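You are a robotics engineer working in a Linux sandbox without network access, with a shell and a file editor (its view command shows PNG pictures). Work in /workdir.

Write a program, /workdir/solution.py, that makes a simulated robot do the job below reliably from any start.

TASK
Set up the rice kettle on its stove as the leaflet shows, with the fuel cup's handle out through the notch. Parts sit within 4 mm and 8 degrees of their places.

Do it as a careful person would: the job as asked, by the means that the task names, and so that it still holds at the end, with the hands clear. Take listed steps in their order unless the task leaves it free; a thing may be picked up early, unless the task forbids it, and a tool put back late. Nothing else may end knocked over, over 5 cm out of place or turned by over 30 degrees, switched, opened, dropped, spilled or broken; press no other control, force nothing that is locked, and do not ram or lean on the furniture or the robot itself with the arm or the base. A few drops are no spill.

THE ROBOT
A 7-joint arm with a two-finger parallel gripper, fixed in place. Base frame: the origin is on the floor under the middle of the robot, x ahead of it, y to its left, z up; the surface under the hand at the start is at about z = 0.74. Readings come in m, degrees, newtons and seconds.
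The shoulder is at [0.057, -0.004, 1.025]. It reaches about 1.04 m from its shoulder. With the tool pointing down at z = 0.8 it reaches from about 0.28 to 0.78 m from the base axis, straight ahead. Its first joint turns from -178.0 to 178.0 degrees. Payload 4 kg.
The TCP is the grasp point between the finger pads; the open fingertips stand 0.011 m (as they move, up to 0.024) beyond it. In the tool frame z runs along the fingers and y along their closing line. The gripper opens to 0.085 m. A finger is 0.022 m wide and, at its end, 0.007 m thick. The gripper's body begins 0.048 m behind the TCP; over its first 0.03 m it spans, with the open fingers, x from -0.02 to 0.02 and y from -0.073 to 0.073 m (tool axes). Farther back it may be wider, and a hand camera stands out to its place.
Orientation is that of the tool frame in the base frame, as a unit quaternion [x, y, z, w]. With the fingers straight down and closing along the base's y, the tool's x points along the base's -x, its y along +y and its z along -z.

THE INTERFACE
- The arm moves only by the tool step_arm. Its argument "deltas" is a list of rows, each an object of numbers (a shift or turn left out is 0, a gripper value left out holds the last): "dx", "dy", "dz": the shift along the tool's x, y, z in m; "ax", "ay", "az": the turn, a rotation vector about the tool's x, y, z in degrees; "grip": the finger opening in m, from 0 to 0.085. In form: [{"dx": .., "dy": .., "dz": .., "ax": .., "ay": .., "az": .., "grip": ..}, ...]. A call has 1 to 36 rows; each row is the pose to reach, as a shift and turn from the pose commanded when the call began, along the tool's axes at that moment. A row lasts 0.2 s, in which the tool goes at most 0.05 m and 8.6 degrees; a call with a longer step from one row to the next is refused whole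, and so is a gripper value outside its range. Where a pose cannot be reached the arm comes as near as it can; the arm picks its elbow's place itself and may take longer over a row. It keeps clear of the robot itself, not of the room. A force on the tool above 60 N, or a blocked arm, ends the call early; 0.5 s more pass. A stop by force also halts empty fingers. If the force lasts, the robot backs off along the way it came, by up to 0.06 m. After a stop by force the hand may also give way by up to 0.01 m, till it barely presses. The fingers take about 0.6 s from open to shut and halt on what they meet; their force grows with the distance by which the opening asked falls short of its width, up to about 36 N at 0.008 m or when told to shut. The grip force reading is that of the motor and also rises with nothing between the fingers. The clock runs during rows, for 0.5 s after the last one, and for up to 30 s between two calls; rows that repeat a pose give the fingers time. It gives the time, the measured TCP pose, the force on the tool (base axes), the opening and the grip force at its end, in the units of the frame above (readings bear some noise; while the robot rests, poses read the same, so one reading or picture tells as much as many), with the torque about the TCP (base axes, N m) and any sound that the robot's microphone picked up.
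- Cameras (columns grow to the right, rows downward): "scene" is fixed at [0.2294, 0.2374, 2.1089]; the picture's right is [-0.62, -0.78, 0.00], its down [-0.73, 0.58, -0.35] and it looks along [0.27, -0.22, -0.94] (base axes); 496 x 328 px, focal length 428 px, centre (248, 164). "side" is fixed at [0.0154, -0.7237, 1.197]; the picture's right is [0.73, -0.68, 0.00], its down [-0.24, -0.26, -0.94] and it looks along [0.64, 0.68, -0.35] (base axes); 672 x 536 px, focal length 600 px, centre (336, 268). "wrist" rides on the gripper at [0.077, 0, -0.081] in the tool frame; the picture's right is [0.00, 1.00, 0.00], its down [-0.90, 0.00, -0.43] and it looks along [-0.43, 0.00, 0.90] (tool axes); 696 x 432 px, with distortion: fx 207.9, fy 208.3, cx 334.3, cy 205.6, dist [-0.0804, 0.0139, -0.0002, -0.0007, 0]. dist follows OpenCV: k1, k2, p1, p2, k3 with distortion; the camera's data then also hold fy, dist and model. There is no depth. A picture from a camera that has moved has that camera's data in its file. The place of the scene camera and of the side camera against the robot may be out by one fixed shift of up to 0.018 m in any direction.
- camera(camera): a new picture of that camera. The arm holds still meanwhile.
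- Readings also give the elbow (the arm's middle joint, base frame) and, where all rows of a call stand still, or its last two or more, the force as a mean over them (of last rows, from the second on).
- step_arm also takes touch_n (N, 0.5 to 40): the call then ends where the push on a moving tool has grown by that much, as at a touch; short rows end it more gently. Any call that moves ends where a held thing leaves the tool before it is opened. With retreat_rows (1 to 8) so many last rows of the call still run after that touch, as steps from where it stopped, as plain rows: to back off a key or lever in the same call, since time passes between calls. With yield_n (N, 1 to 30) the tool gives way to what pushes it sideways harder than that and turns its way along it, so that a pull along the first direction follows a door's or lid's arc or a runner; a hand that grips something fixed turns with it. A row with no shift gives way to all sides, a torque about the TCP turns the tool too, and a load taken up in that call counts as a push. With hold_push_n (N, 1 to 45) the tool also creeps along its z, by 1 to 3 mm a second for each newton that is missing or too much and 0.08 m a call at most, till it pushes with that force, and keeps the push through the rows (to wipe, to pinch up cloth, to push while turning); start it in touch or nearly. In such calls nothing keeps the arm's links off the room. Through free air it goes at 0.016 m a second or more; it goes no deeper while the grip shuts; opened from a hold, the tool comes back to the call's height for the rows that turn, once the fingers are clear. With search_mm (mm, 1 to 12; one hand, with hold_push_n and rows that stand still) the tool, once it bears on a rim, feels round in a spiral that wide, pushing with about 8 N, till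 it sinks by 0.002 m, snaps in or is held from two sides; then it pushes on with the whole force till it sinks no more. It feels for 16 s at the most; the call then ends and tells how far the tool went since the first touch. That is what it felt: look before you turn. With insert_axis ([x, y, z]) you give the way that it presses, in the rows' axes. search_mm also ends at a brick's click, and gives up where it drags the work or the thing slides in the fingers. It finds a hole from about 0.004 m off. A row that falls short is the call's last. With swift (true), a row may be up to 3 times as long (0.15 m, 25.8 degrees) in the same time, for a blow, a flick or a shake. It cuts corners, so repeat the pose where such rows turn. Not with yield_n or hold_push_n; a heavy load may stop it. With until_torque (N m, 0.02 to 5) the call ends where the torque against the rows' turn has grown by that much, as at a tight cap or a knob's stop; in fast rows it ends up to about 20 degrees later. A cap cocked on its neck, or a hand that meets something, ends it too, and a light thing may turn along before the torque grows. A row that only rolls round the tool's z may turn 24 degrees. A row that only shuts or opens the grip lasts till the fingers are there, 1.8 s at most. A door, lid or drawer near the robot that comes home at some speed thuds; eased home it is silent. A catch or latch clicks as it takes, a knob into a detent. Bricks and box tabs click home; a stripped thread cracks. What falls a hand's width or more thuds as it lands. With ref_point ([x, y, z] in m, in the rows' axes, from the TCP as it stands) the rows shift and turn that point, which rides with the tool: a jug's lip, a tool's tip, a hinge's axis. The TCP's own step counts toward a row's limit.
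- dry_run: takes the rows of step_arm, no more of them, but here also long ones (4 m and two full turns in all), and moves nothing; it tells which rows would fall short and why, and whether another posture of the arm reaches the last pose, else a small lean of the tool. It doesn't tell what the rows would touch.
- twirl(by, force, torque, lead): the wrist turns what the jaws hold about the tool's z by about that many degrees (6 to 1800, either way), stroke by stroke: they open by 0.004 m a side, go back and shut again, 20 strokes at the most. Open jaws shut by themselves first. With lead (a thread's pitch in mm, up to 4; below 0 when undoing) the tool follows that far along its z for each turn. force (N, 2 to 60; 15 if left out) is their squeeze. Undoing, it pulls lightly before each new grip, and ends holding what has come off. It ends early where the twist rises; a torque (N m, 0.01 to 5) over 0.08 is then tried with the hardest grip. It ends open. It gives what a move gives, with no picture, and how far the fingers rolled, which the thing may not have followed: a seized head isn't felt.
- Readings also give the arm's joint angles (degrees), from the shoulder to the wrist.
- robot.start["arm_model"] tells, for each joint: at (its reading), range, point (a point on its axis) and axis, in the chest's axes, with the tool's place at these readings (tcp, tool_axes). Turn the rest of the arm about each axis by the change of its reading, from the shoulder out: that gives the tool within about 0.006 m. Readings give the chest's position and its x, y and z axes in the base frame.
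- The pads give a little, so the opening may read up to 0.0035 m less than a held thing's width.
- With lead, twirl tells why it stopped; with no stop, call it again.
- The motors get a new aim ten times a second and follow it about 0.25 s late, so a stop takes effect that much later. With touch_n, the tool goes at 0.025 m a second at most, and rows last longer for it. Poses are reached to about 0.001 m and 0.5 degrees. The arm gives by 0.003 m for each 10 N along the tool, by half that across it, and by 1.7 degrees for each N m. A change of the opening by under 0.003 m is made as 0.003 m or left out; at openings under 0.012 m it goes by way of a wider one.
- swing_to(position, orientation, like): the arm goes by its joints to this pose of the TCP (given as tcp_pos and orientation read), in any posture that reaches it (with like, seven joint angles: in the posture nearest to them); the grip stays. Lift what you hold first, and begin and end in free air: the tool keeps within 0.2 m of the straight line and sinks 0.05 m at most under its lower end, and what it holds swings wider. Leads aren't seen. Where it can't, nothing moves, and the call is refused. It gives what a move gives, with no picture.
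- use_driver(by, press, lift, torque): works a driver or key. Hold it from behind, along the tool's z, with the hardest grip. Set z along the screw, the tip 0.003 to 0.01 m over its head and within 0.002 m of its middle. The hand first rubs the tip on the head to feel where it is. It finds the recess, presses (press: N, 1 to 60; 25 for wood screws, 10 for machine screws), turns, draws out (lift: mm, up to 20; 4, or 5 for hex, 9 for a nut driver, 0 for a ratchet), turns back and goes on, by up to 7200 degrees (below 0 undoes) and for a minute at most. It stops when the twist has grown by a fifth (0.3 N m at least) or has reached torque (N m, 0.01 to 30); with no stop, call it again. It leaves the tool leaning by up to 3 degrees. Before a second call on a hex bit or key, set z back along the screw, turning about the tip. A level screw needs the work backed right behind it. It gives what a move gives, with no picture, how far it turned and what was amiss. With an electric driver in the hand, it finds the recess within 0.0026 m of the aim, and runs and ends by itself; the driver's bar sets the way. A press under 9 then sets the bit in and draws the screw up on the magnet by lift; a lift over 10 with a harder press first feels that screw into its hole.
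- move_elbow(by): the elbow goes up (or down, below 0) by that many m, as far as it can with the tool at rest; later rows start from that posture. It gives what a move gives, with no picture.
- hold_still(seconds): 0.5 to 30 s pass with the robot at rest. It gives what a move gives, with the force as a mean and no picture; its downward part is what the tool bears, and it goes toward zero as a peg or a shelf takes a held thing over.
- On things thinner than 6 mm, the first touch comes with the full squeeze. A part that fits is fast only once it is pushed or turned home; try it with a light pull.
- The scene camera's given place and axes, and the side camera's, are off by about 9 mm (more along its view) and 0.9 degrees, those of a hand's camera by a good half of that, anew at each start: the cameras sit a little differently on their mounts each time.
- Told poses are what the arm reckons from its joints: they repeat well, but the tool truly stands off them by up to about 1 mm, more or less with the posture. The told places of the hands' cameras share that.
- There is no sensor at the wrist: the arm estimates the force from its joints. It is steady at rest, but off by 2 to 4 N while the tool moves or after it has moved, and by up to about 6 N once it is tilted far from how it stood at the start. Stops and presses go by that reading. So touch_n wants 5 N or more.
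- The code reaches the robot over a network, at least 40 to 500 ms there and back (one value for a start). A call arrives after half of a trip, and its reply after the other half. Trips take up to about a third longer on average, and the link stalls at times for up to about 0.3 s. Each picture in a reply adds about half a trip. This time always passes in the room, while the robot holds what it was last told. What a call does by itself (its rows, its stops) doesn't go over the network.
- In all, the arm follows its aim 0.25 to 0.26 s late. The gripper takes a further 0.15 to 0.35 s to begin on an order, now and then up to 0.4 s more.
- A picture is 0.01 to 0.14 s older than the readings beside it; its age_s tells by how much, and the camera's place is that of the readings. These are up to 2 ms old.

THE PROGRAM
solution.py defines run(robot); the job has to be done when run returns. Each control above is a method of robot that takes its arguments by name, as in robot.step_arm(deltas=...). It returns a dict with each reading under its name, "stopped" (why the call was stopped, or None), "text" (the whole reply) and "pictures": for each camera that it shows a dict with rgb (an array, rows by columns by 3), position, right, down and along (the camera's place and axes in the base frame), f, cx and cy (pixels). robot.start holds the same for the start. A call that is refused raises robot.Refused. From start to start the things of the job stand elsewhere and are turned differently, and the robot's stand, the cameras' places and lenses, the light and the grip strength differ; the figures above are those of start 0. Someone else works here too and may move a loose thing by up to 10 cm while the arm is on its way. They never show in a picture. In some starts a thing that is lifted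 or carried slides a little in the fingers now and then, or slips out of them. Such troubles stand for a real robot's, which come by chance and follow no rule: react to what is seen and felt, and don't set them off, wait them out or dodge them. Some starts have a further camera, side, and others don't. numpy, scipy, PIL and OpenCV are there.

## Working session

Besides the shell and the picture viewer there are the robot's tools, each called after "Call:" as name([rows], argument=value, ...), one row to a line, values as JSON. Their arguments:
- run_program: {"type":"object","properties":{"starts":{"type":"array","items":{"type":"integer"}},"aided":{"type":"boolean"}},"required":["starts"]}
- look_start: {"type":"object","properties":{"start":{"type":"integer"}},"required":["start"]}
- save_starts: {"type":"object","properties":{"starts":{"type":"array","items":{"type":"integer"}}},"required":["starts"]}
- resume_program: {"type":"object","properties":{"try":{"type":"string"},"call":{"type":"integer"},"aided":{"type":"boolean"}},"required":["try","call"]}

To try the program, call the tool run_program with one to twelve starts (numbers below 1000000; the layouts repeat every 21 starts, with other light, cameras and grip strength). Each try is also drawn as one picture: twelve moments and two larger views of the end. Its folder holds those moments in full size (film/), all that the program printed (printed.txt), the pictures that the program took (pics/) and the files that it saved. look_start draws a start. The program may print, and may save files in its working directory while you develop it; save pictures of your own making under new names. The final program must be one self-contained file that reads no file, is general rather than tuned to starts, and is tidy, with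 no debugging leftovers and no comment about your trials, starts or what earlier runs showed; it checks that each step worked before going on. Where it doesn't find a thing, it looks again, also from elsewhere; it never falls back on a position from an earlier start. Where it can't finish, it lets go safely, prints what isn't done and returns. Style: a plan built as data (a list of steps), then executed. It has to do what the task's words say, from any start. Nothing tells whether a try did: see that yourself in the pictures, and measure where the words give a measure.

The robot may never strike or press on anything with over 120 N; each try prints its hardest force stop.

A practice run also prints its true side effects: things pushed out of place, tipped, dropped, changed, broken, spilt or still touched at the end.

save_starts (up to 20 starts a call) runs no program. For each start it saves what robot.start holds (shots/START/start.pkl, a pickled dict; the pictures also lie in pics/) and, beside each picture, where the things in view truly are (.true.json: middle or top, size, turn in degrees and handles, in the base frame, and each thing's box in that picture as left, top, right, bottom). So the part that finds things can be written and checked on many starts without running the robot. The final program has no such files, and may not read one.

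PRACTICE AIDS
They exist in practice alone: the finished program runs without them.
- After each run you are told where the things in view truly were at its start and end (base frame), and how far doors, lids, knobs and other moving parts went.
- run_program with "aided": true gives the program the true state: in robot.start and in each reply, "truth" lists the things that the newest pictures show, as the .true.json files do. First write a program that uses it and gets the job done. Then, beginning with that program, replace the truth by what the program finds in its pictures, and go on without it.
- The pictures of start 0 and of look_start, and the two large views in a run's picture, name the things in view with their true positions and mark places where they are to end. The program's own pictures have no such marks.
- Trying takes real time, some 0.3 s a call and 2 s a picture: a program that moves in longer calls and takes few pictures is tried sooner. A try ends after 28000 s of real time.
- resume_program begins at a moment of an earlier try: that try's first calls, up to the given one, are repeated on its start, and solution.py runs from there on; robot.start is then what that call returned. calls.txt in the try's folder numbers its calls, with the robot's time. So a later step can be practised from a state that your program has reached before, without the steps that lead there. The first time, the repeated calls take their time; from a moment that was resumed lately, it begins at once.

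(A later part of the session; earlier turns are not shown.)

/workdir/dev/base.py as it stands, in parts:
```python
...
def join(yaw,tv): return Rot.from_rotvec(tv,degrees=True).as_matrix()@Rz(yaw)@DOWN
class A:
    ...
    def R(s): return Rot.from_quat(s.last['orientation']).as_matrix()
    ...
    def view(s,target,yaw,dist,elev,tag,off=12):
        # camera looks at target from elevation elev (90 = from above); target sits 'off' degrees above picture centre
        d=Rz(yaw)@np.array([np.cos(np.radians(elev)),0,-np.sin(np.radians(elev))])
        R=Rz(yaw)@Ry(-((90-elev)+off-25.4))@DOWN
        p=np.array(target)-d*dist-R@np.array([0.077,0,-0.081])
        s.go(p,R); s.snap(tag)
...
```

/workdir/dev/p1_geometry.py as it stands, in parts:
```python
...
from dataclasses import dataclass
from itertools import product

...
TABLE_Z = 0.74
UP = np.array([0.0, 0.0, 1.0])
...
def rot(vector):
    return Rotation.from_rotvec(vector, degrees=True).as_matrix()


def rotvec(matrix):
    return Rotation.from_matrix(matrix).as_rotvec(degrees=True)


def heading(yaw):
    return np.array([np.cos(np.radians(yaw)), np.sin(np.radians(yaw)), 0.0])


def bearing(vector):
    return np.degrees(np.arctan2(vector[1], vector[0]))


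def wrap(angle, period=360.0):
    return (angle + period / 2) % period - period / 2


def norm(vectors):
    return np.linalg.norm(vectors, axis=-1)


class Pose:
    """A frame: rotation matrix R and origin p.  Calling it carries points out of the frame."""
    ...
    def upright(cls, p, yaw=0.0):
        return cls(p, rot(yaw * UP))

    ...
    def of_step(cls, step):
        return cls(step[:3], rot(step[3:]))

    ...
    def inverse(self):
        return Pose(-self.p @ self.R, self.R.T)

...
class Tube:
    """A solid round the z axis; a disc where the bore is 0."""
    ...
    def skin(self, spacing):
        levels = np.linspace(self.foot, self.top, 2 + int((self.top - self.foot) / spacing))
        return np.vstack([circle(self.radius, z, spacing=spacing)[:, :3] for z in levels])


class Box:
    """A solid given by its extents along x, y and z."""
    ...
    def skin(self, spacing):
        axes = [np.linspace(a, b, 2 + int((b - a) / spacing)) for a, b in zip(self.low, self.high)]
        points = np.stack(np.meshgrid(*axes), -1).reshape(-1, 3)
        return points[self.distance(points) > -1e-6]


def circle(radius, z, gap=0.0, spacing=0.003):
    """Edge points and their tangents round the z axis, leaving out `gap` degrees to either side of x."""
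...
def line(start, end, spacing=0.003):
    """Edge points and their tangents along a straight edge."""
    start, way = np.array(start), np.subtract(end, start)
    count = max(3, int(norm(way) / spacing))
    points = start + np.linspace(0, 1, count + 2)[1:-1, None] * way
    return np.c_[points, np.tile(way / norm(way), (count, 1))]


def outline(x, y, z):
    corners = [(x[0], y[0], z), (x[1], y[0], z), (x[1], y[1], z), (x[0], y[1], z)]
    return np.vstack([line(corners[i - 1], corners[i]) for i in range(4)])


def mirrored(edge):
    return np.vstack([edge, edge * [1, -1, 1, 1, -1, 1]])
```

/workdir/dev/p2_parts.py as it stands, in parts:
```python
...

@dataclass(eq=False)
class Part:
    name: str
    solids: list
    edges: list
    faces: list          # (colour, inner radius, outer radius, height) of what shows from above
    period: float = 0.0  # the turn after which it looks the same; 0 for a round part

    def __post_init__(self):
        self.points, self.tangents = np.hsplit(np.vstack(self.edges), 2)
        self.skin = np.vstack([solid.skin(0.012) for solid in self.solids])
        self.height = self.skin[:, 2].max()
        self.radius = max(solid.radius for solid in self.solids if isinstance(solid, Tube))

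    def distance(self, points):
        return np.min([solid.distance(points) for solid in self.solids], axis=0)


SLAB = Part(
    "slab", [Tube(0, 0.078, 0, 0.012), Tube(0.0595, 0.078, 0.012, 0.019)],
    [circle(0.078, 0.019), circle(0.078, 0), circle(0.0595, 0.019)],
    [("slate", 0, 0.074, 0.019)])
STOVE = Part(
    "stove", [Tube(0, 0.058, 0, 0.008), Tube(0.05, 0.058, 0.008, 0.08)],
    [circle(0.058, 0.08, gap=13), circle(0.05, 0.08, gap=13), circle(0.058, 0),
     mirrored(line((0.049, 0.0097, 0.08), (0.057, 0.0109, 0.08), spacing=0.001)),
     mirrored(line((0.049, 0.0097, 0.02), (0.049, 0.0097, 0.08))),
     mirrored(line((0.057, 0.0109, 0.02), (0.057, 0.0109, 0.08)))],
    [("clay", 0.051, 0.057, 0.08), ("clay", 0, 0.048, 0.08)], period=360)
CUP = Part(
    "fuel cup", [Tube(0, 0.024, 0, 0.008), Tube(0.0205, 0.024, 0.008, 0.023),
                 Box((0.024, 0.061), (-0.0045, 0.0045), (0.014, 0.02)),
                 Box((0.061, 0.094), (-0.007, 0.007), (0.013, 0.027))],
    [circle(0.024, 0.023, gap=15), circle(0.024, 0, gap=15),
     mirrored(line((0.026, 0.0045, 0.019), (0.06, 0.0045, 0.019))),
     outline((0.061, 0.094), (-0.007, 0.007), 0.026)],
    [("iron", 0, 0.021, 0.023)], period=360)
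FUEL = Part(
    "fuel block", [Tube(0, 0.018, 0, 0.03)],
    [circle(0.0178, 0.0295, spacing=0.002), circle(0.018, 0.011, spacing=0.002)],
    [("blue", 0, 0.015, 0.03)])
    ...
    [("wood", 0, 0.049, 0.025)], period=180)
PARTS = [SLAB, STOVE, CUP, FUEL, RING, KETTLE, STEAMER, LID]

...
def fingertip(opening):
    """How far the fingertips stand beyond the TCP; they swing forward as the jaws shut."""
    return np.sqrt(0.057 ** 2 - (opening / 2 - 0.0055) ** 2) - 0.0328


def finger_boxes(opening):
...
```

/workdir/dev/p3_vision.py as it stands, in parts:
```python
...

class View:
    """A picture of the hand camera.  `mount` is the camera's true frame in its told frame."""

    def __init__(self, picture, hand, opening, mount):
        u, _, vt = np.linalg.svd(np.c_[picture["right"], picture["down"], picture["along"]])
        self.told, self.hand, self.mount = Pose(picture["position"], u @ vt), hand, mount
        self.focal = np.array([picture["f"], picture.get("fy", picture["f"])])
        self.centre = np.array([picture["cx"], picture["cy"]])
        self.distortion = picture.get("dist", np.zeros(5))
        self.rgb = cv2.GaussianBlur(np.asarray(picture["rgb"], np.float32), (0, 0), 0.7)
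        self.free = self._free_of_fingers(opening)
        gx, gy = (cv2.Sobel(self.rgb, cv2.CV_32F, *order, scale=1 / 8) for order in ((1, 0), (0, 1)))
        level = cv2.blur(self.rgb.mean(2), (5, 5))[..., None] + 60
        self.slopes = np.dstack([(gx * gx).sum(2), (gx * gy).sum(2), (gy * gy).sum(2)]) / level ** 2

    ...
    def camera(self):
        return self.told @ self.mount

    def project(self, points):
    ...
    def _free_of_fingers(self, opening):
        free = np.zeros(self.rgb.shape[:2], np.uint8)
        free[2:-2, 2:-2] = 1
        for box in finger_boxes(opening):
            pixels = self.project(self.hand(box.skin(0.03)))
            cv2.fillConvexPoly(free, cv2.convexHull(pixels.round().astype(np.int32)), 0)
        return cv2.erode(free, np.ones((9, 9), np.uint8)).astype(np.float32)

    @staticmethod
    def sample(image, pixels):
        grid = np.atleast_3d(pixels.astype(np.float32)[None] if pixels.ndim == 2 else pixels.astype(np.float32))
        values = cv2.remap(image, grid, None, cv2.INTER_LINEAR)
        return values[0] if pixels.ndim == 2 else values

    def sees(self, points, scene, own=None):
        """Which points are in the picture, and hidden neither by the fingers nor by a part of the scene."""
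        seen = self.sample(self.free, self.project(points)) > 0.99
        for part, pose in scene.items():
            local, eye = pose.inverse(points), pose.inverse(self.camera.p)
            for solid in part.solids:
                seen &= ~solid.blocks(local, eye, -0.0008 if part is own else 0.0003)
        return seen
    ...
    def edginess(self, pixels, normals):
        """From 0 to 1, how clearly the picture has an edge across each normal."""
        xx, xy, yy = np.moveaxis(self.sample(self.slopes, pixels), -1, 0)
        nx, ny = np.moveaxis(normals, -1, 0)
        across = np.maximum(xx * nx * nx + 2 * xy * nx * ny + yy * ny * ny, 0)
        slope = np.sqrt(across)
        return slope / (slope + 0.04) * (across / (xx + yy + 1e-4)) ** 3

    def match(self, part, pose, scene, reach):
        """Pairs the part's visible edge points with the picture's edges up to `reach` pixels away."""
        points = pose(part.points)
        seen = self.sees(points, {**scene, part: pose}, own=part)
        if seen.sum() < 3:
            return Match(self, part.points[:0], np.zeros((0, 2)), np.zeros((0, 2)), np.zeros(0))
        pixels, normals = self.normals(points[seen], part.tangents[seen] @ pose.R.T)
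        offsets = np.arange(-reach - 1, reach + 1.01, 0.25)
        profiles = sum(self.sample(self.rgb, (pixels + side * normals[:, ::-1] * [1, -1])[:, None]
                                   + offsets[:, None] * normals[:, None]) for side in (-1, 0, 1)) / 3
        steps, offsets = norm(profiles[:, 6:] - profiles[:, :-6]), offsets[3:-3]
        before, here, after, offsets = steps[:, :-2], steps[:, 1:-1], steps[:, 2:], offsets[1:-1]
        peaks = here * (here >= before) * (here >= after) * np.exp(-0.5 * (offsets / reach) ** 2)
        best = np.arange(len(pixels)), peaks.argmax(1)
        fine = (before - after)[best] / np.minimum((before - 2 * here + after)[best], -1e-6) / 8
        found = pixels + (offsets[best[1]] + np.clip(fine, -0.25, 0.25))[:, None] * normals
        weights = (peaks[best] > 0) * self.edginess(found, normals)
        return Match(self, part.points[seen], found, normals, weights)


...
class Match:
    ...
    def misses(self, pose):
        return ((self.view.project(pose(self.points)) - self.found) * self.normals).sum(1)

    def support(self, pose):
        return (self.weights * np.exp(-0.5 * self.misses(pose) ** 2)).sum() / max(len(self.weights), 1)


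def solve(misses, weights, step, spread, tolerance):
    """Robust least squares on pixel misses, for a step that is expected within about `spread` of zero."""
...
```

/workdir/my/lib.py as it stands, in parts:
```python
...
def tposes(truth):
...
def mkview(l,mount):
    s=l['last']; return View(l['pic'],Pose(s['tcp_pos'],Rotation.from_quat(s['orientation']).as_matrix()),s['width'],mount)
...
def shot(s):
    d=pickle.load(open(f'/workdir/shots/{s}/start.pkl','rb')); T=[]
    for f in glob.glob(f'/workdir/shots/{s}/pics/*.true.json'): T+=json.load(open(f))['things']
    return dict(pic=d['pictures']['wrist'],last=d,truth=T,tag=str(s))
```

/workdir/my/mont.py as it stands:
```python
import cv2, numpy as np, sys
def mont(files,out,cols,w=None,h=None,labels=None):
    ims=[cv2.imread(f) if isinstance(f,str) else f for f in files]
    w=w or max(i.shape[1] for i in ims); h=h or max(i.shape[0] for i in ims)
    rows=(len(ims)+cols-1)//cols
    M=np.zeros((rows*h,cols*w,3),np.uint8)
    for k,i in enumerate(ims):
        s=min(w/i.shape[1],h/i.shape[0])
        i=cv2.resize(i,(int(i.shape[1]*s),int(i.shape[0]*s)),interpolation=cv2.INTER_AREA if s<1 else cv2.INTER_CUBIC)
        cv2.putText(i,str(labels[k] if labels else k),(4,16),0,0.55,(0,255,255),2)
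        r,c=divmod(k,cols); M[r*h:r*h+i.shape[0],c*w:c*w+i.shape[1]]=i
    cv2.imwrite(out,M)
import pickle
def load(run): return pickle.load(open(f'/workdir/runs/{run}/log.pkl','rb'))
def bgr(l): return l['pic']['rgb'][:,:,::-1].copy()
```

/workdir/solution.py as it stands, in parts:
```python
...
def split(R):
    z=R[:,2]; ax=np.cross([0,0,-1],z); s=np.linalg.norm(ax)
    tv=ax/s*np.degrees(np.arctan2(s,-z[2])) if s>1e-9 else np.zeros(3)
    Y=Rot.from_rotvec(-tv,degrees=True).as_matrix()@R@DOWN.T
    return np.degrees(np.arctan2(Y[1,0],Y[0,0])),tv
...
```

```bash
cd /workdir/dev && python3 - <<'E'
import re
s=open('p2_parts.py').read()
a=s.index('@dataclass(eq=False)'); b=s.index('PARTS = [')
s=s[:a]+'''@dataclass(eq=False)
class Part:
    name: str
    solids: list
    rims: list           # (radius, height) of the round edges that show from above
    edges: list          # further edges
    faces: list          # (colour, inner radius, outer radius, height) of what shows from above
    period: float = 0.0  # the turn after which it looks the same; 0 for a round part
    gap: float = 0.0     # half the angle over which the rims are broken at the front

    def __post_init__(self):
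        rims = [circle(radius, z, self.gap, min(0.003, radius / 6)) for radius, z in self.rims]
        self.points, self.tangents = np.hsplit(np.vstack(rims + self.edges), 2)
        self.skin = np.vstack([solid.skin(0.012) for solid in self.solids])
        self.height = self.skin[:, 2].max()
        self.radius = max(solid.radius for solid in self.solids if isinstance(solid, Tube))

    def distance(self, points):
        return np.min([solid.distance(points) for solid in self.solids], axis=0)


SLAB = Part(
    "slab", [Tube(0, 0.078, 0, 0.012), Tube(0.0595, 0.078, 0.012, 0.019)],
    rims=[(0.0777, 0.019), (0.0594, 0.019)], edges=[circle(0.0777, 0.002)],
    faces=[("slate", 0, 0.074, 0.019)])
STOVE = Part(
    "stove", [Tube(0, 0.058, 0, 0.008), Tube(0.05, 0.058, 0.008, 0.08)],
    rims=[(0.0578, 0.08), (0.0502, 0.08)],
    edges=[circle(0.058, 0.002), mirrored(line((0.049, 0.0097, 0.08), (0.057, 0.0109, 0.08), spacing=0.0007)),
           mirrored(line((0.049, 0.0097, 0.02), (0.049, 0.0097, 0.08))),
           mirrored(line((0.057, 0.0109, 0.02), (0.057, 0.0109, 0.08)))],
    faces=[("clay", 0.052, 0.056, 0.08)], period=360, gap=13)
CUP = Part(
    "fuel cup", [Tube(0, 0.024, 0, 0.008), Tube(0.0205, 0.024, 0.008, 0.023),
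                 Box((0.024, 0.061), (-0.005, 0.005), (0.014, 0.02)),
                 Box((0.061, 0.094), (-0.007, 0.007), (0.013, 0.027))],
    rims=[(0.024, 0.0225)],
    edges=[circle(0.0237, 0.002, gap=15), mirrored(line((0.026, 0.005, 0.019), (0.06, 0.005, 0.019))),
           outline((0.061, 0.094), (-0.007, 0.007), 0.0255)],
    faces=[("iron", 0, 0.021, 0.023)], period=360, gap=15)
FUEL = Part(
    "fuel block", [Tube(0, 0.018, 0, 0.03)],
    rims=[(0.0175, 0.0297)], edges=[circle(0.018, 0.0115)],
    faces=[("blue", 0, 0.015, 0.03)])
RING = Part(
    "ring", [Tube(0.045, 0.049, 0, 0.008), Tube(0.045, 0.061, 0.008, 0.018)],
    rims=[(0.0609, 0.018), (0.046, 0.018)], edges=[circle(0.0608, 0.008), circle(0.045, 0)],
    faces=[("iron", 0.048, 0.058, 0.018)])
KETTLE = Part(
    "kettle", [Tube(0, 0.03, 0, 0.005), Tube(0.03, 0.04, 0.005, 0.03), Tube(0.04, 0.058, 0.03, 0.033),
               Tube(0.043, 0.046, 0.033, 0.072)],
    rims=[(0.046, 0.072), (0.0428, 0.072), (0.0583, 0.032)], edges=[],
    faces=[("steel", 0, 0.044, 0.072), ("steel", 0.047, 0.055, 0.033)])
STEAMER = Part(
    "steamer", [Tube(0, 0.041, 0, 0.003), Tube(0, 0.003, 0.003, 0.016), Tube(0, 0.008, 0.016, 0.03)],
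    rims=[(0.0411, 0.003), (0.0077, 0.029)], edges=[],
    faces=[("polished", 0.016, 0.038, 0.003), ("wood", 0, 0.005, 0.027)])
LID = Part(
    "lid", [Tube(0, 0.041, 0, 0.006), Tube(0, 0.053, 0.006, 0.018),
            Box((0.012, 0.024), (-0.047, 0.047), (0.018, 0.042)),
            Box((-0.024, -0.012), (-0.047, 0.047), (0.018, 0.042))],
    rims=[(0.053, 0.0185)],
    edges=[circle(0.053, 0.006), outline((0.012, 0.024), (-0.047, 0.047), 0.0415),
           outline((-0.024, -0.012), (-0.047, 0.047), 0.0415)],
    faces=[("wood", 0, 0.049, 0.025)], period=180)
PARTS = [SLAB, FUEL, LID, RING, CUP, KETTLE, STOVE, STEAMER]

# Mean and spread of log(red / green), log(blue / green) and log(green), all relative to the table top.
COLOURS = {
    "table": ((0.0, -0.01, 0.0), (0.06, 0.08, 0.6)),
    "paper": ((-0.12, 0.32, 0.1), (0.08, 0.1, 0.35)),
    "slate": ((-0.13, 0.32, -0.65), (0.09, 0.11, 0.45)),
    "clay": ((-0.05, 0.11, 0.1), (0.07, 0.11, 0.5)),
    "iron": ((-0.07, 0.2, -1.7), (0.14, 0.24, 0.6)),
    "blue": ((-0.7, 0.54, -0.1), (0.3, 0.25, 0.8)),
    "steel": ((-0.07, 0.2, -0.9), (0.1, 0.16, 0.7)),
    "polished": ((-0.04, 0.15, -0.3), (0.1, 0.16, 0.8)),
    "wood": ((0.2, -0.12, -0.65), (0.1, 0.13, 0.6)),
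}
'''+s[s.index('\n',b)+1:]
open('p2_parts.py','w').write(s)

s=open('p3_vision.py').read()
s=s.replace('''        self.free = self._free_of_fingers(opening)
''','''        self.free = self._free_of_fingers(opening)
        self.tints = self._tints()
''')
s=s.replace('''    @staticmethod
    def sample(image, pixels):
        grid = np.atleast_3d(pixels.astype(np.float32)[None] if pixels.ndim == 2 else pixels.astype(np.float32))
        values = cv2.remap(image, grid, None, cv2.INTER_LINEAR)
        return values[0] if pixels.ndim == 2 else values
''','''    def _tints(self):
        red, green, blue = np.moveaxis(np.log(self.rgb + 8), -1, 0)
        tints = np.dstack([red - green, blue - green, green])
        table = (TABLE_GRID[::5, ::5] + TABLE_Z * UP).reshape(-1, 3)
        table = table[(table[:, 0] < 0.8) & (np.abs(table[:, 1]) < 0.55)]
        samples = self.sample(tints, self.project(table[self.sees(table, {})]))
        return tints - np.median(samples[samples[:, 1] <= np.percentile(samples[:, 1], 80)], axis=0)

    @staticmethod
    def sample(image, pixels):
        grid = pixels.astype(np.float32).reshape(-1, *pixels.shape[-2:])
        return cv2.remap(image, grid, None, cv2.INTER_LINEAR).reshape(pixels.shape[:-1] + image.shape[2:])

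    def likeness(self, colour, pixels):
        mean, spread = COLOURS[colour]
        return np.exp(-0.5 * (((self.sample(self.tints, pixels) - mean) / spread) ** 2).sum(-1))
''')
s=s.replace('''class View:''','''CELL = 0.0025
TABLE_GRID = np.stack(np.meshgrid(np.arange(0.2, 1.02, CELL), np.arange(-0.7, 0.78, CELL), [0.0], indexing="ij"), -1)[:, :, 0]

# How far a pose may be from its guess: shifts along and turns about x, y and z.
AT_REST = np.array([0.01, 0.01, 0.0001, 0.05, 0.05, 10.0])
UNSETTLED = np.array([0.005, 0.005, 0.005, 4.0, 4.0, 10.0])
IN_HAND = np.array([0.003, 0.001, 0.002, 1.5, 3.0, 3.0])
MOUNT = np.array([0.005, 0.005, 0.005, 0.6, 0.6, 0.6])


class View:''',1)
s+='''@dataclass
class Sighting:
    pose: Pose
    quality: float  # from 0 to 1, how well edges and colours agree with the picture
    shown: float    # the share of the part's edges that was in sight

    @property
    def sure(self):
        return self.quality > 0.3 and self.shown > 0.2


def judge(view, part, pose, scene):
    others = {other: place for other, place in scene.items() if other is not part}
    match, colours = view.match(part, pose, scene, 1.5), []
    for colour, inner, outer, z in part.faces:
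        points = pose(np.vstack([circle(r, z)[:, :3] for r in np.linspace(inner, outer, 4)]))
        seen = view.sees(points, others)
        if seen.sum() > 5:
            colours.append(view.likeness(colour, view.project(points[seen])).mean())
    colour = min(1.0, np.mean(colours) / 0.5) if colours else 1.0
    return Sighting(pose, match.support(pose) * colour, len(match.points) / len(part.points))


def fit(view, part, guess, scene, spread, pivot=None, start=np.zeros(6)):
    """Settles the part's edges on the picture's, moving it in the frame `pivot` (by default its own)."""
    pivot, step = pivot or guess, start
    local = pivot.inverse @ guess

    def posed(step):
        return pivot @ Pose.of_step(step) @ local

    for reach in (3, 2, 1.5):
        match = view.match(part, posed(step), scene, reach)
        if len(match.points):
            step = solve(lambda s: match.misses(posed(s)), match.weights, step, spread, reach / 3)
    return judge(view, part, posed(step), scene)


def grid(reach, step):
    ticks = np.arange(-reach, reach + step / 2, step)
    return np.array([(x, y, 0.0) for x in ticks for y in ticks])


def best_overlay(view, part, poses, shifts, scene):
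    """Of all the poses, each moved by all the shifts, the one whose edges lie best on the picture's."""
    best, best_score = poses[0], -np.inf
    for pose in poses:
        points = pose(part.points)
        seen = view.sees(points, {**scene, part: pose}, own=part)
        if seen.any():
            pixels, normals = view.normals(points[seen] + shifts[:, None], part.tangents[seen] @ pose.R.T)
            scores = (view.edginess(pixels, normals) - 0.2).sum(1)
            if scores.max() > best_score:
                best, best_score = pose + shifts[scores.argmax()], scores.max()
    return best


def find_near(view, part, guess, scene, reach=0.01):
    """Looks for an upright part within `reach` of the guess, turned any way."""
    pose = best_overlay(view, part, [guess], grid(reach, 0.00125), scene)
    if part.period:
        turns = [Pose.upright(pose.p, pose.yaw + yaw) for yaw in np.arange(0, part.period, 2.5)]
        pose = best_overlay(view, part, turns, grid(0.0015, 0.0015), scene)
    return fit(view, part, pose, scene, AT_REST)


def likely_places(view, part, foot, count=4):
    """Where on a level at height `foot` the part's rims and colours show best."""
    ticks = np.arange(-33, 34) * CELL
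    across, along = np.meshgrid(ticks, ticks)
    radii, angles = np.hypot(along, across), 2 * np.arctan2(across, along)

    def gather(image, band, factor=1.0):
        return cv2.filter2D(image.astype(np.float32), -1, (band * factor / band.sum()).astype(np.float32))

    rims, colours = [], []
    for radius, z in part.rims:
        pixels = view.project(TABLE_GRID + (foot + z) * UP)
        flat = view.sample(view.rgb, pixels)
        gx, gy = np.gradient(flat / (flat.mean(2, keepdims=True) + 60) ** 0.5, axis=(0, 1))
        cos, sin, size = (gx * gx - gy * gy).sum(2), 2 * (gx * gy).sum(2), np.sqrt((gx * gx + gy * gy).sum(2))
        gain = view.sample(view.free, pixels) / (size + 0.5) / (size + 1e-6)
        band = np.exp(-0.5 * ((radii - radius) / CELL * 1.5) ** 2)
        rims.append(gather(cos * gain, band, np.cos(angles)) + gather(sin * gain, band, np.sin(angles)))
    for colour, inner, outer, z in part.faces:
        pixels = view.project(TABLE_GRID + (foot + z) * UP)
        likeness = view.likeness(colour, pixels) * view.sample(view.free, pixels)
        colours.append(gather(likeness, (radii >= inner) & (radii <= outer)))
    score = np.maximum(np.mean(rims, axis=0), 0) * np.mean(colours, axis=0)
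    peaks = np.argwhere((score == cv2.dilate(score, np.ones((9, 9)))) & (score > 0.04))
    peaks = peaks[np.argsort(-score[tuple(peaks.T)])]
    return [TABLE_GRID[tuple(peak)] + foot * UP for peak in peaks[:count]]


'''
open('p3_vision.py','w').write(s)
E
cd ../my; cat > m6.py <<'E'
from lib import *
import time,sys
items=[shot(s) for s in range(20)]
ok={p.name:[] for p in PARTS}; bad={p.name:[] for p in PARTS}
t0=time.time()
for l in items:
    v=mkview(l,Pose()); S=tposes(l['truth'])
    for p in PARTS:
        others={q:w for q,w in S.items() if q is not p}
        vis=v.sees(S[p](p.points[:len(circle(p.rims[0][0],0))]),others).mean() if p in S else 0
        hit=False
        for k,c in enumerate(likely_places(v,p,TABLE_Z)):
            s=find_near(v,p,Pose(c),{},0.004)
            if p in S and norm(s.pose.p-S[p].p)<0.02:
                if not hit: ok[p.name].append(f"{s.quality:.2f}"+(f'#{k}' if k else '')+(f"(y{wrap(s.pose.yaw-S[p].yaw,p.period):.0f})" if p.period and abs(wrap(s.pose.yaw-S[p].yaw,p.period))>4 else ''))
                hit=True
            elif s.shown>0.3: bad[p.name].append((round(float(s.quality),2),l['tag'],s.pose.p[:2].round(2).tolist()))
        if not hit and vis>0.8: ok[p.name].append(f"MISS{l['tag']}@{norm(S[p].p[:2]-v.camera.p[:2]):.2f}")
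for n in ok: print(n,' '.join(ok[n]),'\n    false',sorted(bad[n])[::-1][:4])
print(time.time()-t0)
E
python3 m6.py
```

```text
slab 0.65 0.42 0.65 0.40 0.59 0.67 0.65 MISS9@0.46 0.51 0.64 0.64 0.66 0.60 0.65 0.52 0.62 0.58 0.66 
    false [(0.29, '9', [0.48, -0.03]), (0.24, '12', [0.61, 0.15]), (0.2, '8', [0.66, 0.09]), (0.13, '18', [0.9, -0.06])]
fuel block 0.47 0.73 0.52 0.55 0.50 0.39 0.48 MISS10@0.91 0.67 0.47 0.49 0.44 0.45 0.50 0.44 
    false [(0.44, '10', [0.7, -0.48]), (0.34, '9', [0.57, -0.37]), (0.23, '10', [0.68, -0.44]), (0.21, '12', [1.0, 0.77])]
lid 0.58 0.51 0.32(y-7) 0.37(y12) 0.59 0.37(y-13) 0.56 0.60 0.32(y-12) 0.59 0.51 0.44(y11) 
    false [(0.32, '4', [0.81, -0.31]), (0.27, '17', [0.39, 0.76]), (0.27, '13', [0.66, -0.11]), (0.26, '9', [0.69, -0.35])]
ring 0.66#2 MISS1@0.55 0.71 0.54 0.51 0.62 0.36#3 0.59 0.60 0.63 0.60 0.66 0.58 0.56 0.66 0.47 0.70 
    false [(0.46, '1', [0.73, 0.22]), (0.26, '11', [0.48, -0.26]), (0.24, '3', [0.5, -0.12]), (0.22, '10', [0.54, -0.03])]
fuel cup 0.73#2(y59) 0.49 0.41 0.47 0.58 0.53 0.56 0.39 0.69 0.64 0.63 0.60 0.55 0.60 0.50 0.61 
    false [(0.33, '6', [0.49, 0.37]), (0.31, '8', [0.63, 0.43]), (0.29, '15', [0.73, 0.44]), (0.28, '14', [0.59, 0.4])]
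kettle 0.46 0.39 0.56 0.45 0.45 0.52 0.53 0.49 0.47 0.57 0.49 0.56 0.63 0.50 0.51 0.47 0.45 0.49 
    false [(0.43, '9', [0.39, -0.22]), (0.36, '16', [0.52, -0.01]), (0.35, '6', [0.54, 0.0]), (0.35, '12', [0.6, 0.13])]
stove 0.57 0.34 0.62(y-143) 0.52 0.40 0.44 0.57 0.46(y20) 0.59#2 0.45#1(y112) 0.47(y47) 0.55(y61) 0.56 0.48(y122) 0.55 0.39(y-15) 0.44 0.43 0.45(y-97) 
    false [(0.27, '5', [0.59, 0.18]), (0.25, '16', [0.53, 0.13]), (0.25, '14', [0.59, 0.2]), (0.23, '3', [0.68, 0.25])]
steamer 0.42 0.44 0.56 0.47 0.55 0.54 0.53 0.48 0.25 0.57 0.52 0.60 0.62 0.65 0.61 0.55 0.66 
    false [(0.39, '17', [0.73, 0.1]), (0.38, '11', [0.74, 0.07]), (0.35, '7', [0.76, 0.37]), (0.35, '5', [0.64, 0.17])]
50.877087116241455
```

```bash
cd /workdir/dev && python3 - <<'E'
s=open('p3_vision.py').read()
a=s.index('@dataclass\nclass Sighting'); b=s.index('def likely_places')
s=s[:a]+'''@dataclass
class Sighting:
    pose: Pose
    quality: float  # from 0 to 1, how well edges and colours agree with the picture
    shown: float    # the share of the part's edges that was in sight

    @property
    def sure(self):
        return self.quality > 0.3 and self.shown > 0.15


def without(scene, *parts):
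    return {part: pose for part, pose in scene.items() if part not in parts}


def judge(view, part, pose, scene):
    match, colours = view.match(part, pose, scene, 1.5), []
    for colour, inner, outer, z in part.faces:
        points = pose(np.vstack([circle(r, z)[:, :3] for r in np.linspace(inner, outer, 4)]))
        seen = view.sees(points, without(scene, part))
        if seen.sum() > 5:
            colours.append(view.likeness(colour, view.project(points[seen])).mean())
    colour = min(1.0, np.mean(colours) / 0.4) if colours else 1.0
    return Sighting(pose, match.support(pose) * colour, len(match.points) / len(part.points))


def fit_group(view, group, scene, spread, pivot):
    """Settles the edges of a rigid group of parts on the picture's, moving the group in the frame `pivot`."""
    def posed(step):
        motion = pivot @ Pose.of_step(step) @ pivot.inverse
        return {part: motion @ pose for part, pose in group.items()}

    def misses(step):
        return np.concatenate([match.misses(pose) for match, pose in zip(matches, posed(step).values())])

    step = np.zeros(6)
    for reach in (3, 2, 1.5):
        poses = posed(step)
        matches = [view.match(part, pose, {**scene, **poses}, reach) for part, pose in poses.items()]
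        step = solve(misses, np.concatenate([match.weights for match in matches]), step, spread, reach / 3)
    return posed(step)


def fit(view, part, guess, scene, spread, pivot=None):
    return judge(view, part, fit_group(view, {part: guess}, scene, spread, pivot or guess)[part], scene)


def grid(reach, step, first=(1, 0, 0), second=(0, 1, 0)):
    ticks = np.arange(-reach, reach + step / 2, step)
    return np.array(list(product(ticks, ticks))) @ np.array([first, second], float)


def overlay(view, part, pose, shifts, scene):
    """How well the part's edges lie on the picture's, for each of the shifts."""
    points = pose(part.points)
    seen = view.sees(points, {**scene, part: pose}, own=part)
    pixels, normals = view.normals(points[seen] + shifts[:, None], part.tangents[seen] @ pose.R.T)
    return (view.edginess(pixels, normals) - 0.2).sum(1)


def best_overlay(view, part, poses, shifts, scene):
    scores = np.array([overlay(view, part, pose, shifts, scene) for pose in poses])
    pose, shift = np.unravel_index(scores.argmax(), scores.shape)
    return poses[pose] + shifts[shift]


def find_near(view, part, guess, scene, reach=0.01):
    """Looks for an upright part within `reach` of the guess, turned any way."""
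    pose = best_overlay(view, part, [guess], grid(reach, 0.00125), scene)
    if part.period:
        turns = [Pose.upright(pose.p, pose.yaw + yaw) for yaw in np.arange(0, part.period, 2.5)]
        pose = best_overlay(view, part, turns, grid(0.001, 0.001), without(scene, part))
    return fit(view, part, pose, scene, AT_REST)


def find_in_hand(view, part, expected, scene):
    """Looks for a held part that may have slid or swung between the pads."""
    pads = view.hand @ Pose((0, 0, 0.015))
    first = fit(view, part, expected, scene, IN_HAND, pads)
    swings = [pads @ Pose(R=rot((0, swing, 0))) @ pads.inverse @ expected for swing in np.arange(-24, 25, 3)]
    slid = best_overlay(view, part, swings, grid(0.012, 0.0015, *pads.R.T[::2]), scene)
    second = fit(view, part, slid, scene, IN_HAND, pads)
    return second if second.quality > first.quality + 0.05 else first


'''+s[b:]
s=s.replace('''        grid = pixels.astype(np.float32).reshape(-1, *pixels.shape[-2:])
        return cv2.remap(image, grid, None, cv2.INTER_LINEAR).reshape(pixels.shape[:-1] + image.shape[2:])
''','''        shape = pixels.shape[:-1] + image.shape[2:]
        if not pixels.size:
            return np.zeros(shape)
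        rows = pixels.astype(np.float32).reshape(-1, *pixels.shape[-2:])
        return cv2.remap(image, rows, None, cv2.INTER_LINEAR).reshape(shape)
''')
s=s.replace('''        if seen.sum() < 3:
            return Match(self, part.points[:0], np.zeros((0, 2)), np.zeros((0, 2)), np.zeros(0))
''','')
s+='''def find_leaflet(view):
    """The middle of the leaflet's lower edge, with x pointing to the front, and how clearly it shows."""
    yaws, along = np.arange(150, 210, 0.5), np.linspace(-0.2, 0.2, 21)
    pixels = view.project(TABLE_GRID + TABLE_Z * UP)
    paper, table = (cv2.blur(view.likeness(colour, pixels) * view.sample(view.free, pixels), (3, 3))
                    for colour in ("paper", "table"))
    edge = np.roll(paper, -2, 0) * np.roll(table, 3, 0)
    middles = TABLE_GRID[:, ::4].reshape(-1, 3)
    middles = middles[(middles[:, 0] > 0.7) & (np.abs(middles[:, 1]) < 0.35)]
    scores = []
    for yaw in yaws:
        cells = (middles[:, None] + along[:, None] * heading(yaw + 90) - TABLE_GRID[0, 0]) / CELL
        scores.append(view.sample(edge.astype(np.float32), cells[..., 1::-1]).mean(1))
    yaw, middle = np.unravel_index(np.argmax(scores), (len(yaws), len(middles)))
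    return np.max(scores), Pose.upright(middles[middle] + TABLE_Z * UP, yaws[yaw])


def calibrate(views, mount, slab):
    """Corrects the camera's mount until the slab stands at one place in all the views; returns that place."""
    def apply(step):
        corrected = Pose.of_step(step[:6])
        mount.p, mount.R = corrected.p, corrected.R
        return slab + step[6:]

    def misses(step):
        pose = apply(step)
        return np.concatenate([match.misses(pose) for match in matches])

    step, spread = np.zeros(9), np.r_[MOUNT, 0.01, 0.01, 0.0005]
    starts = [find_near(view, SLAB, slab, {}, 0.02).pose for view in views]
    for reach in (3, 2, 1.5, 1.5):
        matches = [view.match(SLAB, pose, {}, reach) for view, pose in zip(views, starts)]
        weights = np.concatenate([match.weights for match in matches])
        for tolerance in (10 * reach, reach / 3) if not step.any() else (reach / 3,):
            step = solve(misses, weights, step, spread, tolerance)
        starts = [apply(step)] * len(views)
    return starts[0]


'''
open('p3_vision.py','w').write(s)
E
cat > p4_arm.py <<'E'
# ------------------------------------------------------------------------------------------ the arm

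BASE_AXIS = np.array([0.06, 0.0, 0.0])
SHOULDER = np.array([0.06, 0.0, 1.025])
WRIST = np.array([0.0, 0.0, -0.31])  # the wrist's centre in the tool frame
NEAREST, FARTHEST = 0.265, 0.722     # of the wrist from the shoulder
FINGERS_DOWN = np.diag([-1.0, 1.0, -1.0])


class Setback(Exception):
    """A step did not go as planned."""


def hand_pose(p, yaw, lean=(0.0, 0.0, 0.0)):
    """Fingers down and the camera looking along `yaw`, then leaned by a level rotation vector."""
    return Pose(p, rot(lean) @ rot(yaw * UP) @ FINGERS_DOWN)


def yaw_and_lean(hand):
    axis = np.cross(-UP, hand.R[:, 2])
    lean = axis / max(norm(axis), 1e-9) * np.degrees(np.arctan2(norm(axis), -hand.R[2, 2]))
    return Pose(R=rot(-lean) @ hand.R @ FINGERS_DOWN).yaw, lean


def azimuth(p):
    return bearing(p - BASE_AXIS)


def roll(hand):
    """About the angle at which the last joint stands for this pose; its range ends near 180 either way."""
    return wrap(yaw_and_lean(hand)[0] - azimuth(hand(WRIST)) - 180)


def in_reach(hand):
    return NEAREST <= norm(hand(WRIST) - SHOULDER) <= FARTHEST


def into_reach(hand):
    """The pose, shifted level toward or away from the base until the arm reaches it."""
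    wrist = hand(WRIST) - SHOULDER
    level = norm(wrist[:2])
    wanted = np.clip(level, NEAREST, np.sqrt(FARTHEST ** 2 - wrist[2] ** 2))
    return hand + heading(bearing(wrist)) * (wanted - level)


def at_height(pose, z):
    return pose + (z - pose.p[2]) * UP


class Arm:
    def __init__(self, robot):
        self.robot, self.state, self.mount = robot, robot.start, Pose()

    @property
    def pose(self):
        return Pose(self.state["tcp_pos"], Rotation.from_quat(self.state["orientation"]).as_matrix())

    @property
    def opening(self):
        return self.state["width"]

    def look(self):
        return View(self.robot.camera(camera="wrist")["pictures"]["wrist"], self.pose, self.opening, self.mount)

    def path(self, start, goal, pace=0.04, turn=8.0, bow=0.0):
        """Evenly eased poses from start to goal that turn the way the last joint's range allows."""
        (yaw0, lean0), (yaw1, lean1) = yaw_and_lean(start), yaw_and_lean(goal)
        now = self.state["joint angles"][6]
        roll0 = now + wrap(roll(start) - now)
        roll1 = roll(goal) if abs(roll(goal)) < 165 else np.sign(roll0) * 180 + wrap(roll(goal) - 180)
        swing = roll1 - roll0 + azimuth(goal(WRIST)) - azimuth(start(WRIST))
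        swing += wrap(yaw1 - yaw0 - swing)
        rows = max((norm(goal.p - start.p) + 2 * bow) / pace, (abs(swing) + norm(lean1 - lean0)) / turn)
        shares = np.cumsum(np.minimum(1, 0.4 * np.minimum(*np.indices([int(rows) + 3])[0] * [[1], [-1]]
                                                          + [[1], [int(rows) + 3]])))
        poses = []
        for share in shares / shares[-1]:
            pose = hand_pose(start.p + share * (goal.p - start.p), yaw0 + share * swing, lean0 + share * (lean1 - lean0))
            inward = -heading(azimuth(pose.p)) * bow * np.sin(np.pi * share)
            poses.append(into_reach(pose + inward) if share < 1 and rows * pace > 0.1 else pose)
        return poses

    def follow(self, poses, opening=None, **options):
        """Runs through the poses; False where the arm was stopped on the way."""
        for first in range(0, len(poses), 35):
            rows, back = [], self.pose.inverse
            for pose in poses[first:first + 35]:
                step = back @ pose
                row = dict(zip(("dx", "dy", "dz", "ax", "ay", "az"), map(float, np.r_[step.p, rotvec(step.R)])))
                rows.append(row if opening is None else {**row, "grip": float(opening)})
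            self.state = self.robot.step_arm(deltas=rows + rows[-1:], **options)
            if self.state["stopped"]:
                return False
        return True

    def move(self, goal, opening=None, **pacing):
        if not self.follow(self.path(self.pose, goal, **pacing), opening):
            raise Setback(f"the arm was stopped: {self.state['stopped']}")
        miss = self.pose.inverse @ goal
        if norm(miss.p) > 0.005 or norm(rotvec(miss.R)) > 2.5:
            raise Setback("the arm did not reach its pose")

    def feel_toward(self, goal, pace, force):
        """Goes straight for the goal until the tool meets something; True if it did."""
        start = self.pose
        count = int(norm(goal.p - start.p) / pace) + 1
        poses = [Pose(start.p + (goal.p - start.p) * (k + 1) / count, goal.R) for k in range(count)]
        return not self.follow(poses, touch_n=force)

    def grip(self, opening):
        self.state = self.robot.step_arm(deltas=[{"grip": float(np.clip(opening, 0.0, 0.085))}])

    def raise_elbow(self):
        if abs(self.state["joint angles"][2]) > 20:
            self.state = self.robot.move_elbow(by=0.4)


# ------------------------------------------------------------------------------------------ grips

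@dataclass
class Pinch:
    """A place to grip a part, in the part's frame."""
    point: np.ndarray  # between the fingertips
    yaw: float
    width: float
    room: float = 0.022   # by how much the jaws open beyond the width
    floor: float = 0.003  # no corner of a finger goes lower

    def hand(self, lean=0.0, cant=0.0):
        """The hand's pose, leaned about the closing line and canted about the line across it."""
        R = hand_pose(self.point, self.yaw).R @ rot((0, lean, 0)) @ rot((cant, 0, 0))
        corner = 0.011 * abs(R[2, 0]) + (self.opening(cant) / 2 + 0.007) * abs(R[2, 1])
        tips = np.r_[self.point[:2], max(self.point[2], self.floor + corner)]
        sunk = R[:, 2] * [1, 1, 0] * 0.006
        return Pose(tips + sunk - R[:, 2] * fingertip(self.width), R)

    def opening(self, cant=0.0):
        return self.width + self.room


def round_pinches(radius, z, width, angles=range(0, 360, 15), sides=(90, -90), **more):
    return [Pinch(radius * heading(angle) + z * UP, angle + side, width, **more) for angle in angles for side in sides]


# Grips with which a part can be set in its place.
PINCHES = {
    SLAB: [],
    STOVE: round_pinches(0.0535, 0.05, 0.009, range(45, 316, 15)),
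    CUP: [Pinch(np.array([0.0775, 0, 0.009]), 0, 0.014)],
    FUEL: round_pinches(0, 0.0225, 0.036, sides=[0]),
    RING: round_pinches(0.0528, 0.005, 0.017),
    KETTLE: round_pinches(0.044, 0.044, 0.005, floor=0.036),
    STEAMER: round_pinches(0, 0.012, 0.016, sides=[0], floor=0.006),
    LID: round_pinches(0, 0.022, 0.048, (90, 270), [0], floor=0.021),
}

# Further grips that only serve to shift a part on the table.
SHIFTING_PINCHES = {
    SLAB: round_pinches(0.0683, 0.0135, 0.02, room=0.016, floor=0.0135),
    CUP: [Pinch(np.array([0.0775, 0, 0.009]), 180, 0.014)]
    + round_pinches(0, 0.006, 0.048, [a + b for a in (0, 180) for b in range(-45, 46, 15)], [0], room=0.018),
    FUEL: round_pinches(0, 0.008, 0.036, sides=[0]),
    LID: round_pinches(0.018, 0.022, 0.012, (0, 180), room=0.012, floor=0.0205),
}


@lru_cache(maxsize=None)
def hand_skin(millimetres):
    return np.vstack([box.skin(0.012) for box in finger_boxes(millimetres / 1000) + WRIST_BOXES])


def hand_points(opening):
    return hand_skin(round(opening * 1000))


def clearance(points, scene):
    return min((part.distance(pose.inverse(points)).min() for part, pose in scene.items()), default=1.0)


def headroom(points, scene, margin=0.015):
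    """How far the points have to be raised to pass over all the parts of the scene."""
    rise = [TABLE_Z + margin - points[:, 2].min()]
    for part, pose in scene.items():
        skin = pose(part.skin)
        low, high = skin.min(0), skin.max(0)
        over = norm(points[:, :2] - (low + high)[:2] / 2) < norm(skin[:, :2] - (low + high)[:2] / 2).max() + margin
        if over.any():
            rise.append(high[2] + margin - points[over, 2].min())
    return max(rise)


E
sed -i 's/^from itertools import product/from functools import lru_cache\nfrom itertools import product/' p1_geometry.py
cat > p5_job.py <<'E'
# ------------------------------------------------------------------------------------------ the job

@dataclass
class Step:
    """Set `part` on `base`, its foot `seat` above the base's foot, having lined it up at `hover` above that."""
    part: Part
    base: Part
    seat: float
    hover: float


PLAN = [
    Step(STOVE, SLAB, seat=0.012, hover=0.018),
    Step(CUP, STOVE, seat=0.008, hover=0.082),
    Step(FUEL, CUP, seat=0.008, hover=0.026),
    Step(RING, STOVE, seat=0.072, hover=0.02),
    Step(KETTLE, RING, seat=-0.012, hover=0.04),
    Step(STEAMER, KETTLE, seat=0.034, hover=0.048),
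    Step(LID, KETTLE, seat=0.066, hover=0.018),
]

# The leaning leaflet and the goods behind it, in the frame of the leaflet's lower edge.
BACKDROP = [Box((-0.3, -0.4 * z), (-0.22, 0.22), (0, z + 0.04)) for z in np.arange(0, 0.25, 0.04)]
BACKDROP += [Box((-0.3, -0.07), (-0.8, 0.8), (0, 0.22))]

SURVEY = [(0.5, -0.36), (0.5, -0.1), (0.52, 0.16), (0.48, 0.44)]
SURVEY_Z = 1.06
LOOK_HEIGHT = 0.07
ATTEMPTS = 6


@dataclass
class Grip:
    pinch: Pinch
    hand: Pose  # in the part's frame
    cant: float = 0.0


class Job:
    def __init__(self, robot):
        self.arm = Arm(robot)
        self.scene = {}      # the pose of each part that has been found and is not in the hand
        self.stack = [SLAB]  # the parts that are in their places
        self.leaflet = None
        self.held = None     # the part in the hand, its pose in the tool frame, and the jaws' opening on it

    # -------------------------------------------------------------------------------------- looking

    def detect(self, views, part):
        """The best sighting of an upright part on the table, or None."""
        others, best = without(self.scene, part), None
        for view in views:
            for place in likely_places(view, part, TABLE_Z):
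                if self.is_open_table(place, part.radius, others):
                    seen = find_near(view, part, Pose(place), others, 0.005)
                    rank = seen.quality * min(seen.shown, 0.5) / (0.3 + norm(place - view.camera.p))
                    if seen.sure and (best is None or rank > best[0]):
                        best = rank, seen
        return best and best[1]

    def is_open_table(self, place, radius, scene):
        apart = all(norm((pose.p - place)[:2]) > 0.75 * (part.radius + radius) for part, pose in scene.items())
        return apart and self.backdrop_gap(place[None]) > 0.5 * radius

    def backdrop_gap(self, points):
        local = self.leaflet.inverse(points)
        return min(box.distance(local).min() for box in BACKDROP)

    def survey(self, shift=0.0):
        """Pictures of the whole table from above."""
        hand = self.arm.pose
        stops = SURVEY if hand.p[1] < 0 else SURVEY[::-1]
        yaw = 90 if (roll(hand) < 0) != bool(shift) else 270
        views = []
        for x, y in stops:
            self.travel(into_reach(hand_pose((x + shift, y + shift, SURVEY_Z), yaw)), 0.085)
            views.append(self.arm.look())
        return views

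    def take_stock(self):
        """Finds the leaflet and the slab, calibrates the camera on the slab, and finds the other parts."""
        for shift in (0.0, 0.06, -0.06):
            views = self.survey(shift)
            clearness, self.leaflet = max((find_leaflet(view) for view in views), key=lambda found: found[0])
            slab = self.detect(views, SLAB) if clearness > 0.15 else None
            if slab and self.calibrate_on(slab.pose):
                for part in PARTS[1:]:
                    self.note(part, self.detect(views, part))
                return
        raise Setback("the leaflet or the slab was not found")

    def calibrate_on(self, slab):
        views, out = [], azimuth(slab.p)
        stances = [(-120, 0.0, 0.17, 0), (-40, 0.1, 0.2, 12), (40, -0.1, 0.2, 20), (120, 0.0, 0.17, 0)]
        for turn, aside, height, lean in stances[::1 if roll(self.arm.pose) < 0 else -1]:
            place = slab.p + aside * heading(out + 90) - 0.003 * lean * heading(out) + height * UP
            self.travel(into_reach(hand_pose(place, out + 180 + turn, lean * heading(out - 90))))
            views.append(self.arm.look())
        self.scene[SLAB] = calibrate(views, self.arm.mount, slab)
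        return all(judge(view, SLAB, self.scene[SLAB], {}).sure for view in views)

    def note(self, part, sighting):
        if sighting:
            self.scene[part] = sighting.pose
        else:
            self.scene.pop(part, None)

    def search(self, part):
        """Looks the table over, from other places each time, until the part is found."""
        for shift in (0.0, 0.06, -0.06):
            views = self.survey(shift)
            self.scene = {other: self.scene[other] for other in self.stack}
            for other in PARTS:
                if other not in self.stack and not (self.held and other is self.held[0]):
                    self.note(other, self.detect(views, other))
            if part in self.scene:
                return
        raise Setback(f"the {part.name} was not found")

    def refresh(self, view, part):
        """Measures a loose part afresh; if it has been moved, looks for it in the whole picture."""
        seen = find_near(view, part, self.scene[part], self.scene)
        self.note(part, seen if seen.sure and seen.quality > 0.4 else self.detect([view], part))

    def refresh_stack(self, view, held):
        """Measures the stack afresh, as one body; False if it is not where it was."""
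        group, scene = {part: self.scene[part] for part in self.stack}, {**self.scene, **held}
        shifts = grid(0.004, 0.001)
        shift = shifts[sum(overlay(view, part, pose, shifts, scene) for part, pose in group.items()).argmax()]
        group = {part: pose + shift for part, pose in group.items()}
        group = fit_group(view, group, scene, AT_REST * [0.3, 0.3, 1, 1, 1, 0.1], group[SLAB])
        matches = [view.match(part, pose, {**scene, **group}, 1.5) for part, pose in group.items()]
        counts = [len(match.points) for match in matches]
        support = np.dot([match.support(pose) for match, pose in zip(matches, group.values())], counts)
        if support < 0.3 * max(sum(counts), 20):
            return False
        self.scene.update(group)
        return True

    def measure_held(self, view):
        part, in_hand, width = self.held
        seen = find_in_hand(view, part, view.hand @ in_hand, {})
        if not seen.sure:
            raise Setback(f"the {part.name} is not seen in the hand")
        self.held = part, view.hand.inverse @ seen.pose, width
        return seen.pose

    # -------------------------------------------------------------------------------------- moving

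    def body(self, opening=None):
        """Points on the hand and on what it holds, in the tool frame."""
        points = hand_points(max(self.arm.opening, opening or 0.0))
        return np.vstack([points, self.held[1](self.held[0].skin)]) if self.held else points

    def travel(self, goal, opening=None, least=0.11):
        """Goes up, across and down to the goal, with the lowest point at least `least` over the table."""
        arm, body = self.arm, self.body(opening)
        pacing = dict(pace=0.03, turn=7.0) if self.held else {}
        start = arm.pose
        level = arm.path(at_height(start, TABLE_Z), at_height(goal, TABLE_Z))
        swept = np.vstack([pose(body) for pose in [at_height(start, TABLE_Z)] + level])
        z = TABLE_Z + max(headroom(swept, self.scene), TABLE_Z + least - swept[:, 2].min())
        first, last = (into_reach(at_height(pose, max(z, pose.p[2]))) for pose in (start, goal))
        if first.p[2] > start.p[2] + 0.002:
            self.go(first, **pacing)
        for bow in (0.0, 0.05, 0.1, 0.15):
            if not self.leaflet or min(self.backdrop_gap(pose(body)) for pose in
                                       arm.path(first, last, bow=bow)[2:-2] + [first + (0, 0, 1)]) > 0.01:
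                break
        self.go(last, opening, bow=bow, **pacing)
        if not self.held:
            arm.raise_elbow()
        if last.p[2] > goal.p[2] + 0.001:
            self.go(goal, **pacing)

    def go(self, goal, opening=None, **pacing):
        try:
            self.arm.move(goal, opening, **pacing)
        finally:
            self.check_hold()

    def check_hold(self):
        if self.held and self.arm.opening < self.held[2] - 0.003:
            part, self.held = self.held[0], None
            raise Setback(f"the {part.name} slipped out of the fingers")

    # -------------------------------------------------------------------------------------- planning

    def goal(self, step):
        base = self.scene[step.base]
        yaw = self.leaflet.yaw if step.part is STOVE else self.scene[STOVE].yaw
        return Pose.upright(base.p + step.seat * UP, yaw)

    @staticmethod
    def alike(part, goal):
        """The poses that look the same as the goal."""
        return [goal @ Pose.upright((0, 0, 0), turn) for turn in np.arange(0, 360, part.period or 15)]

    def cost(self, hand, opening, scene, rise):
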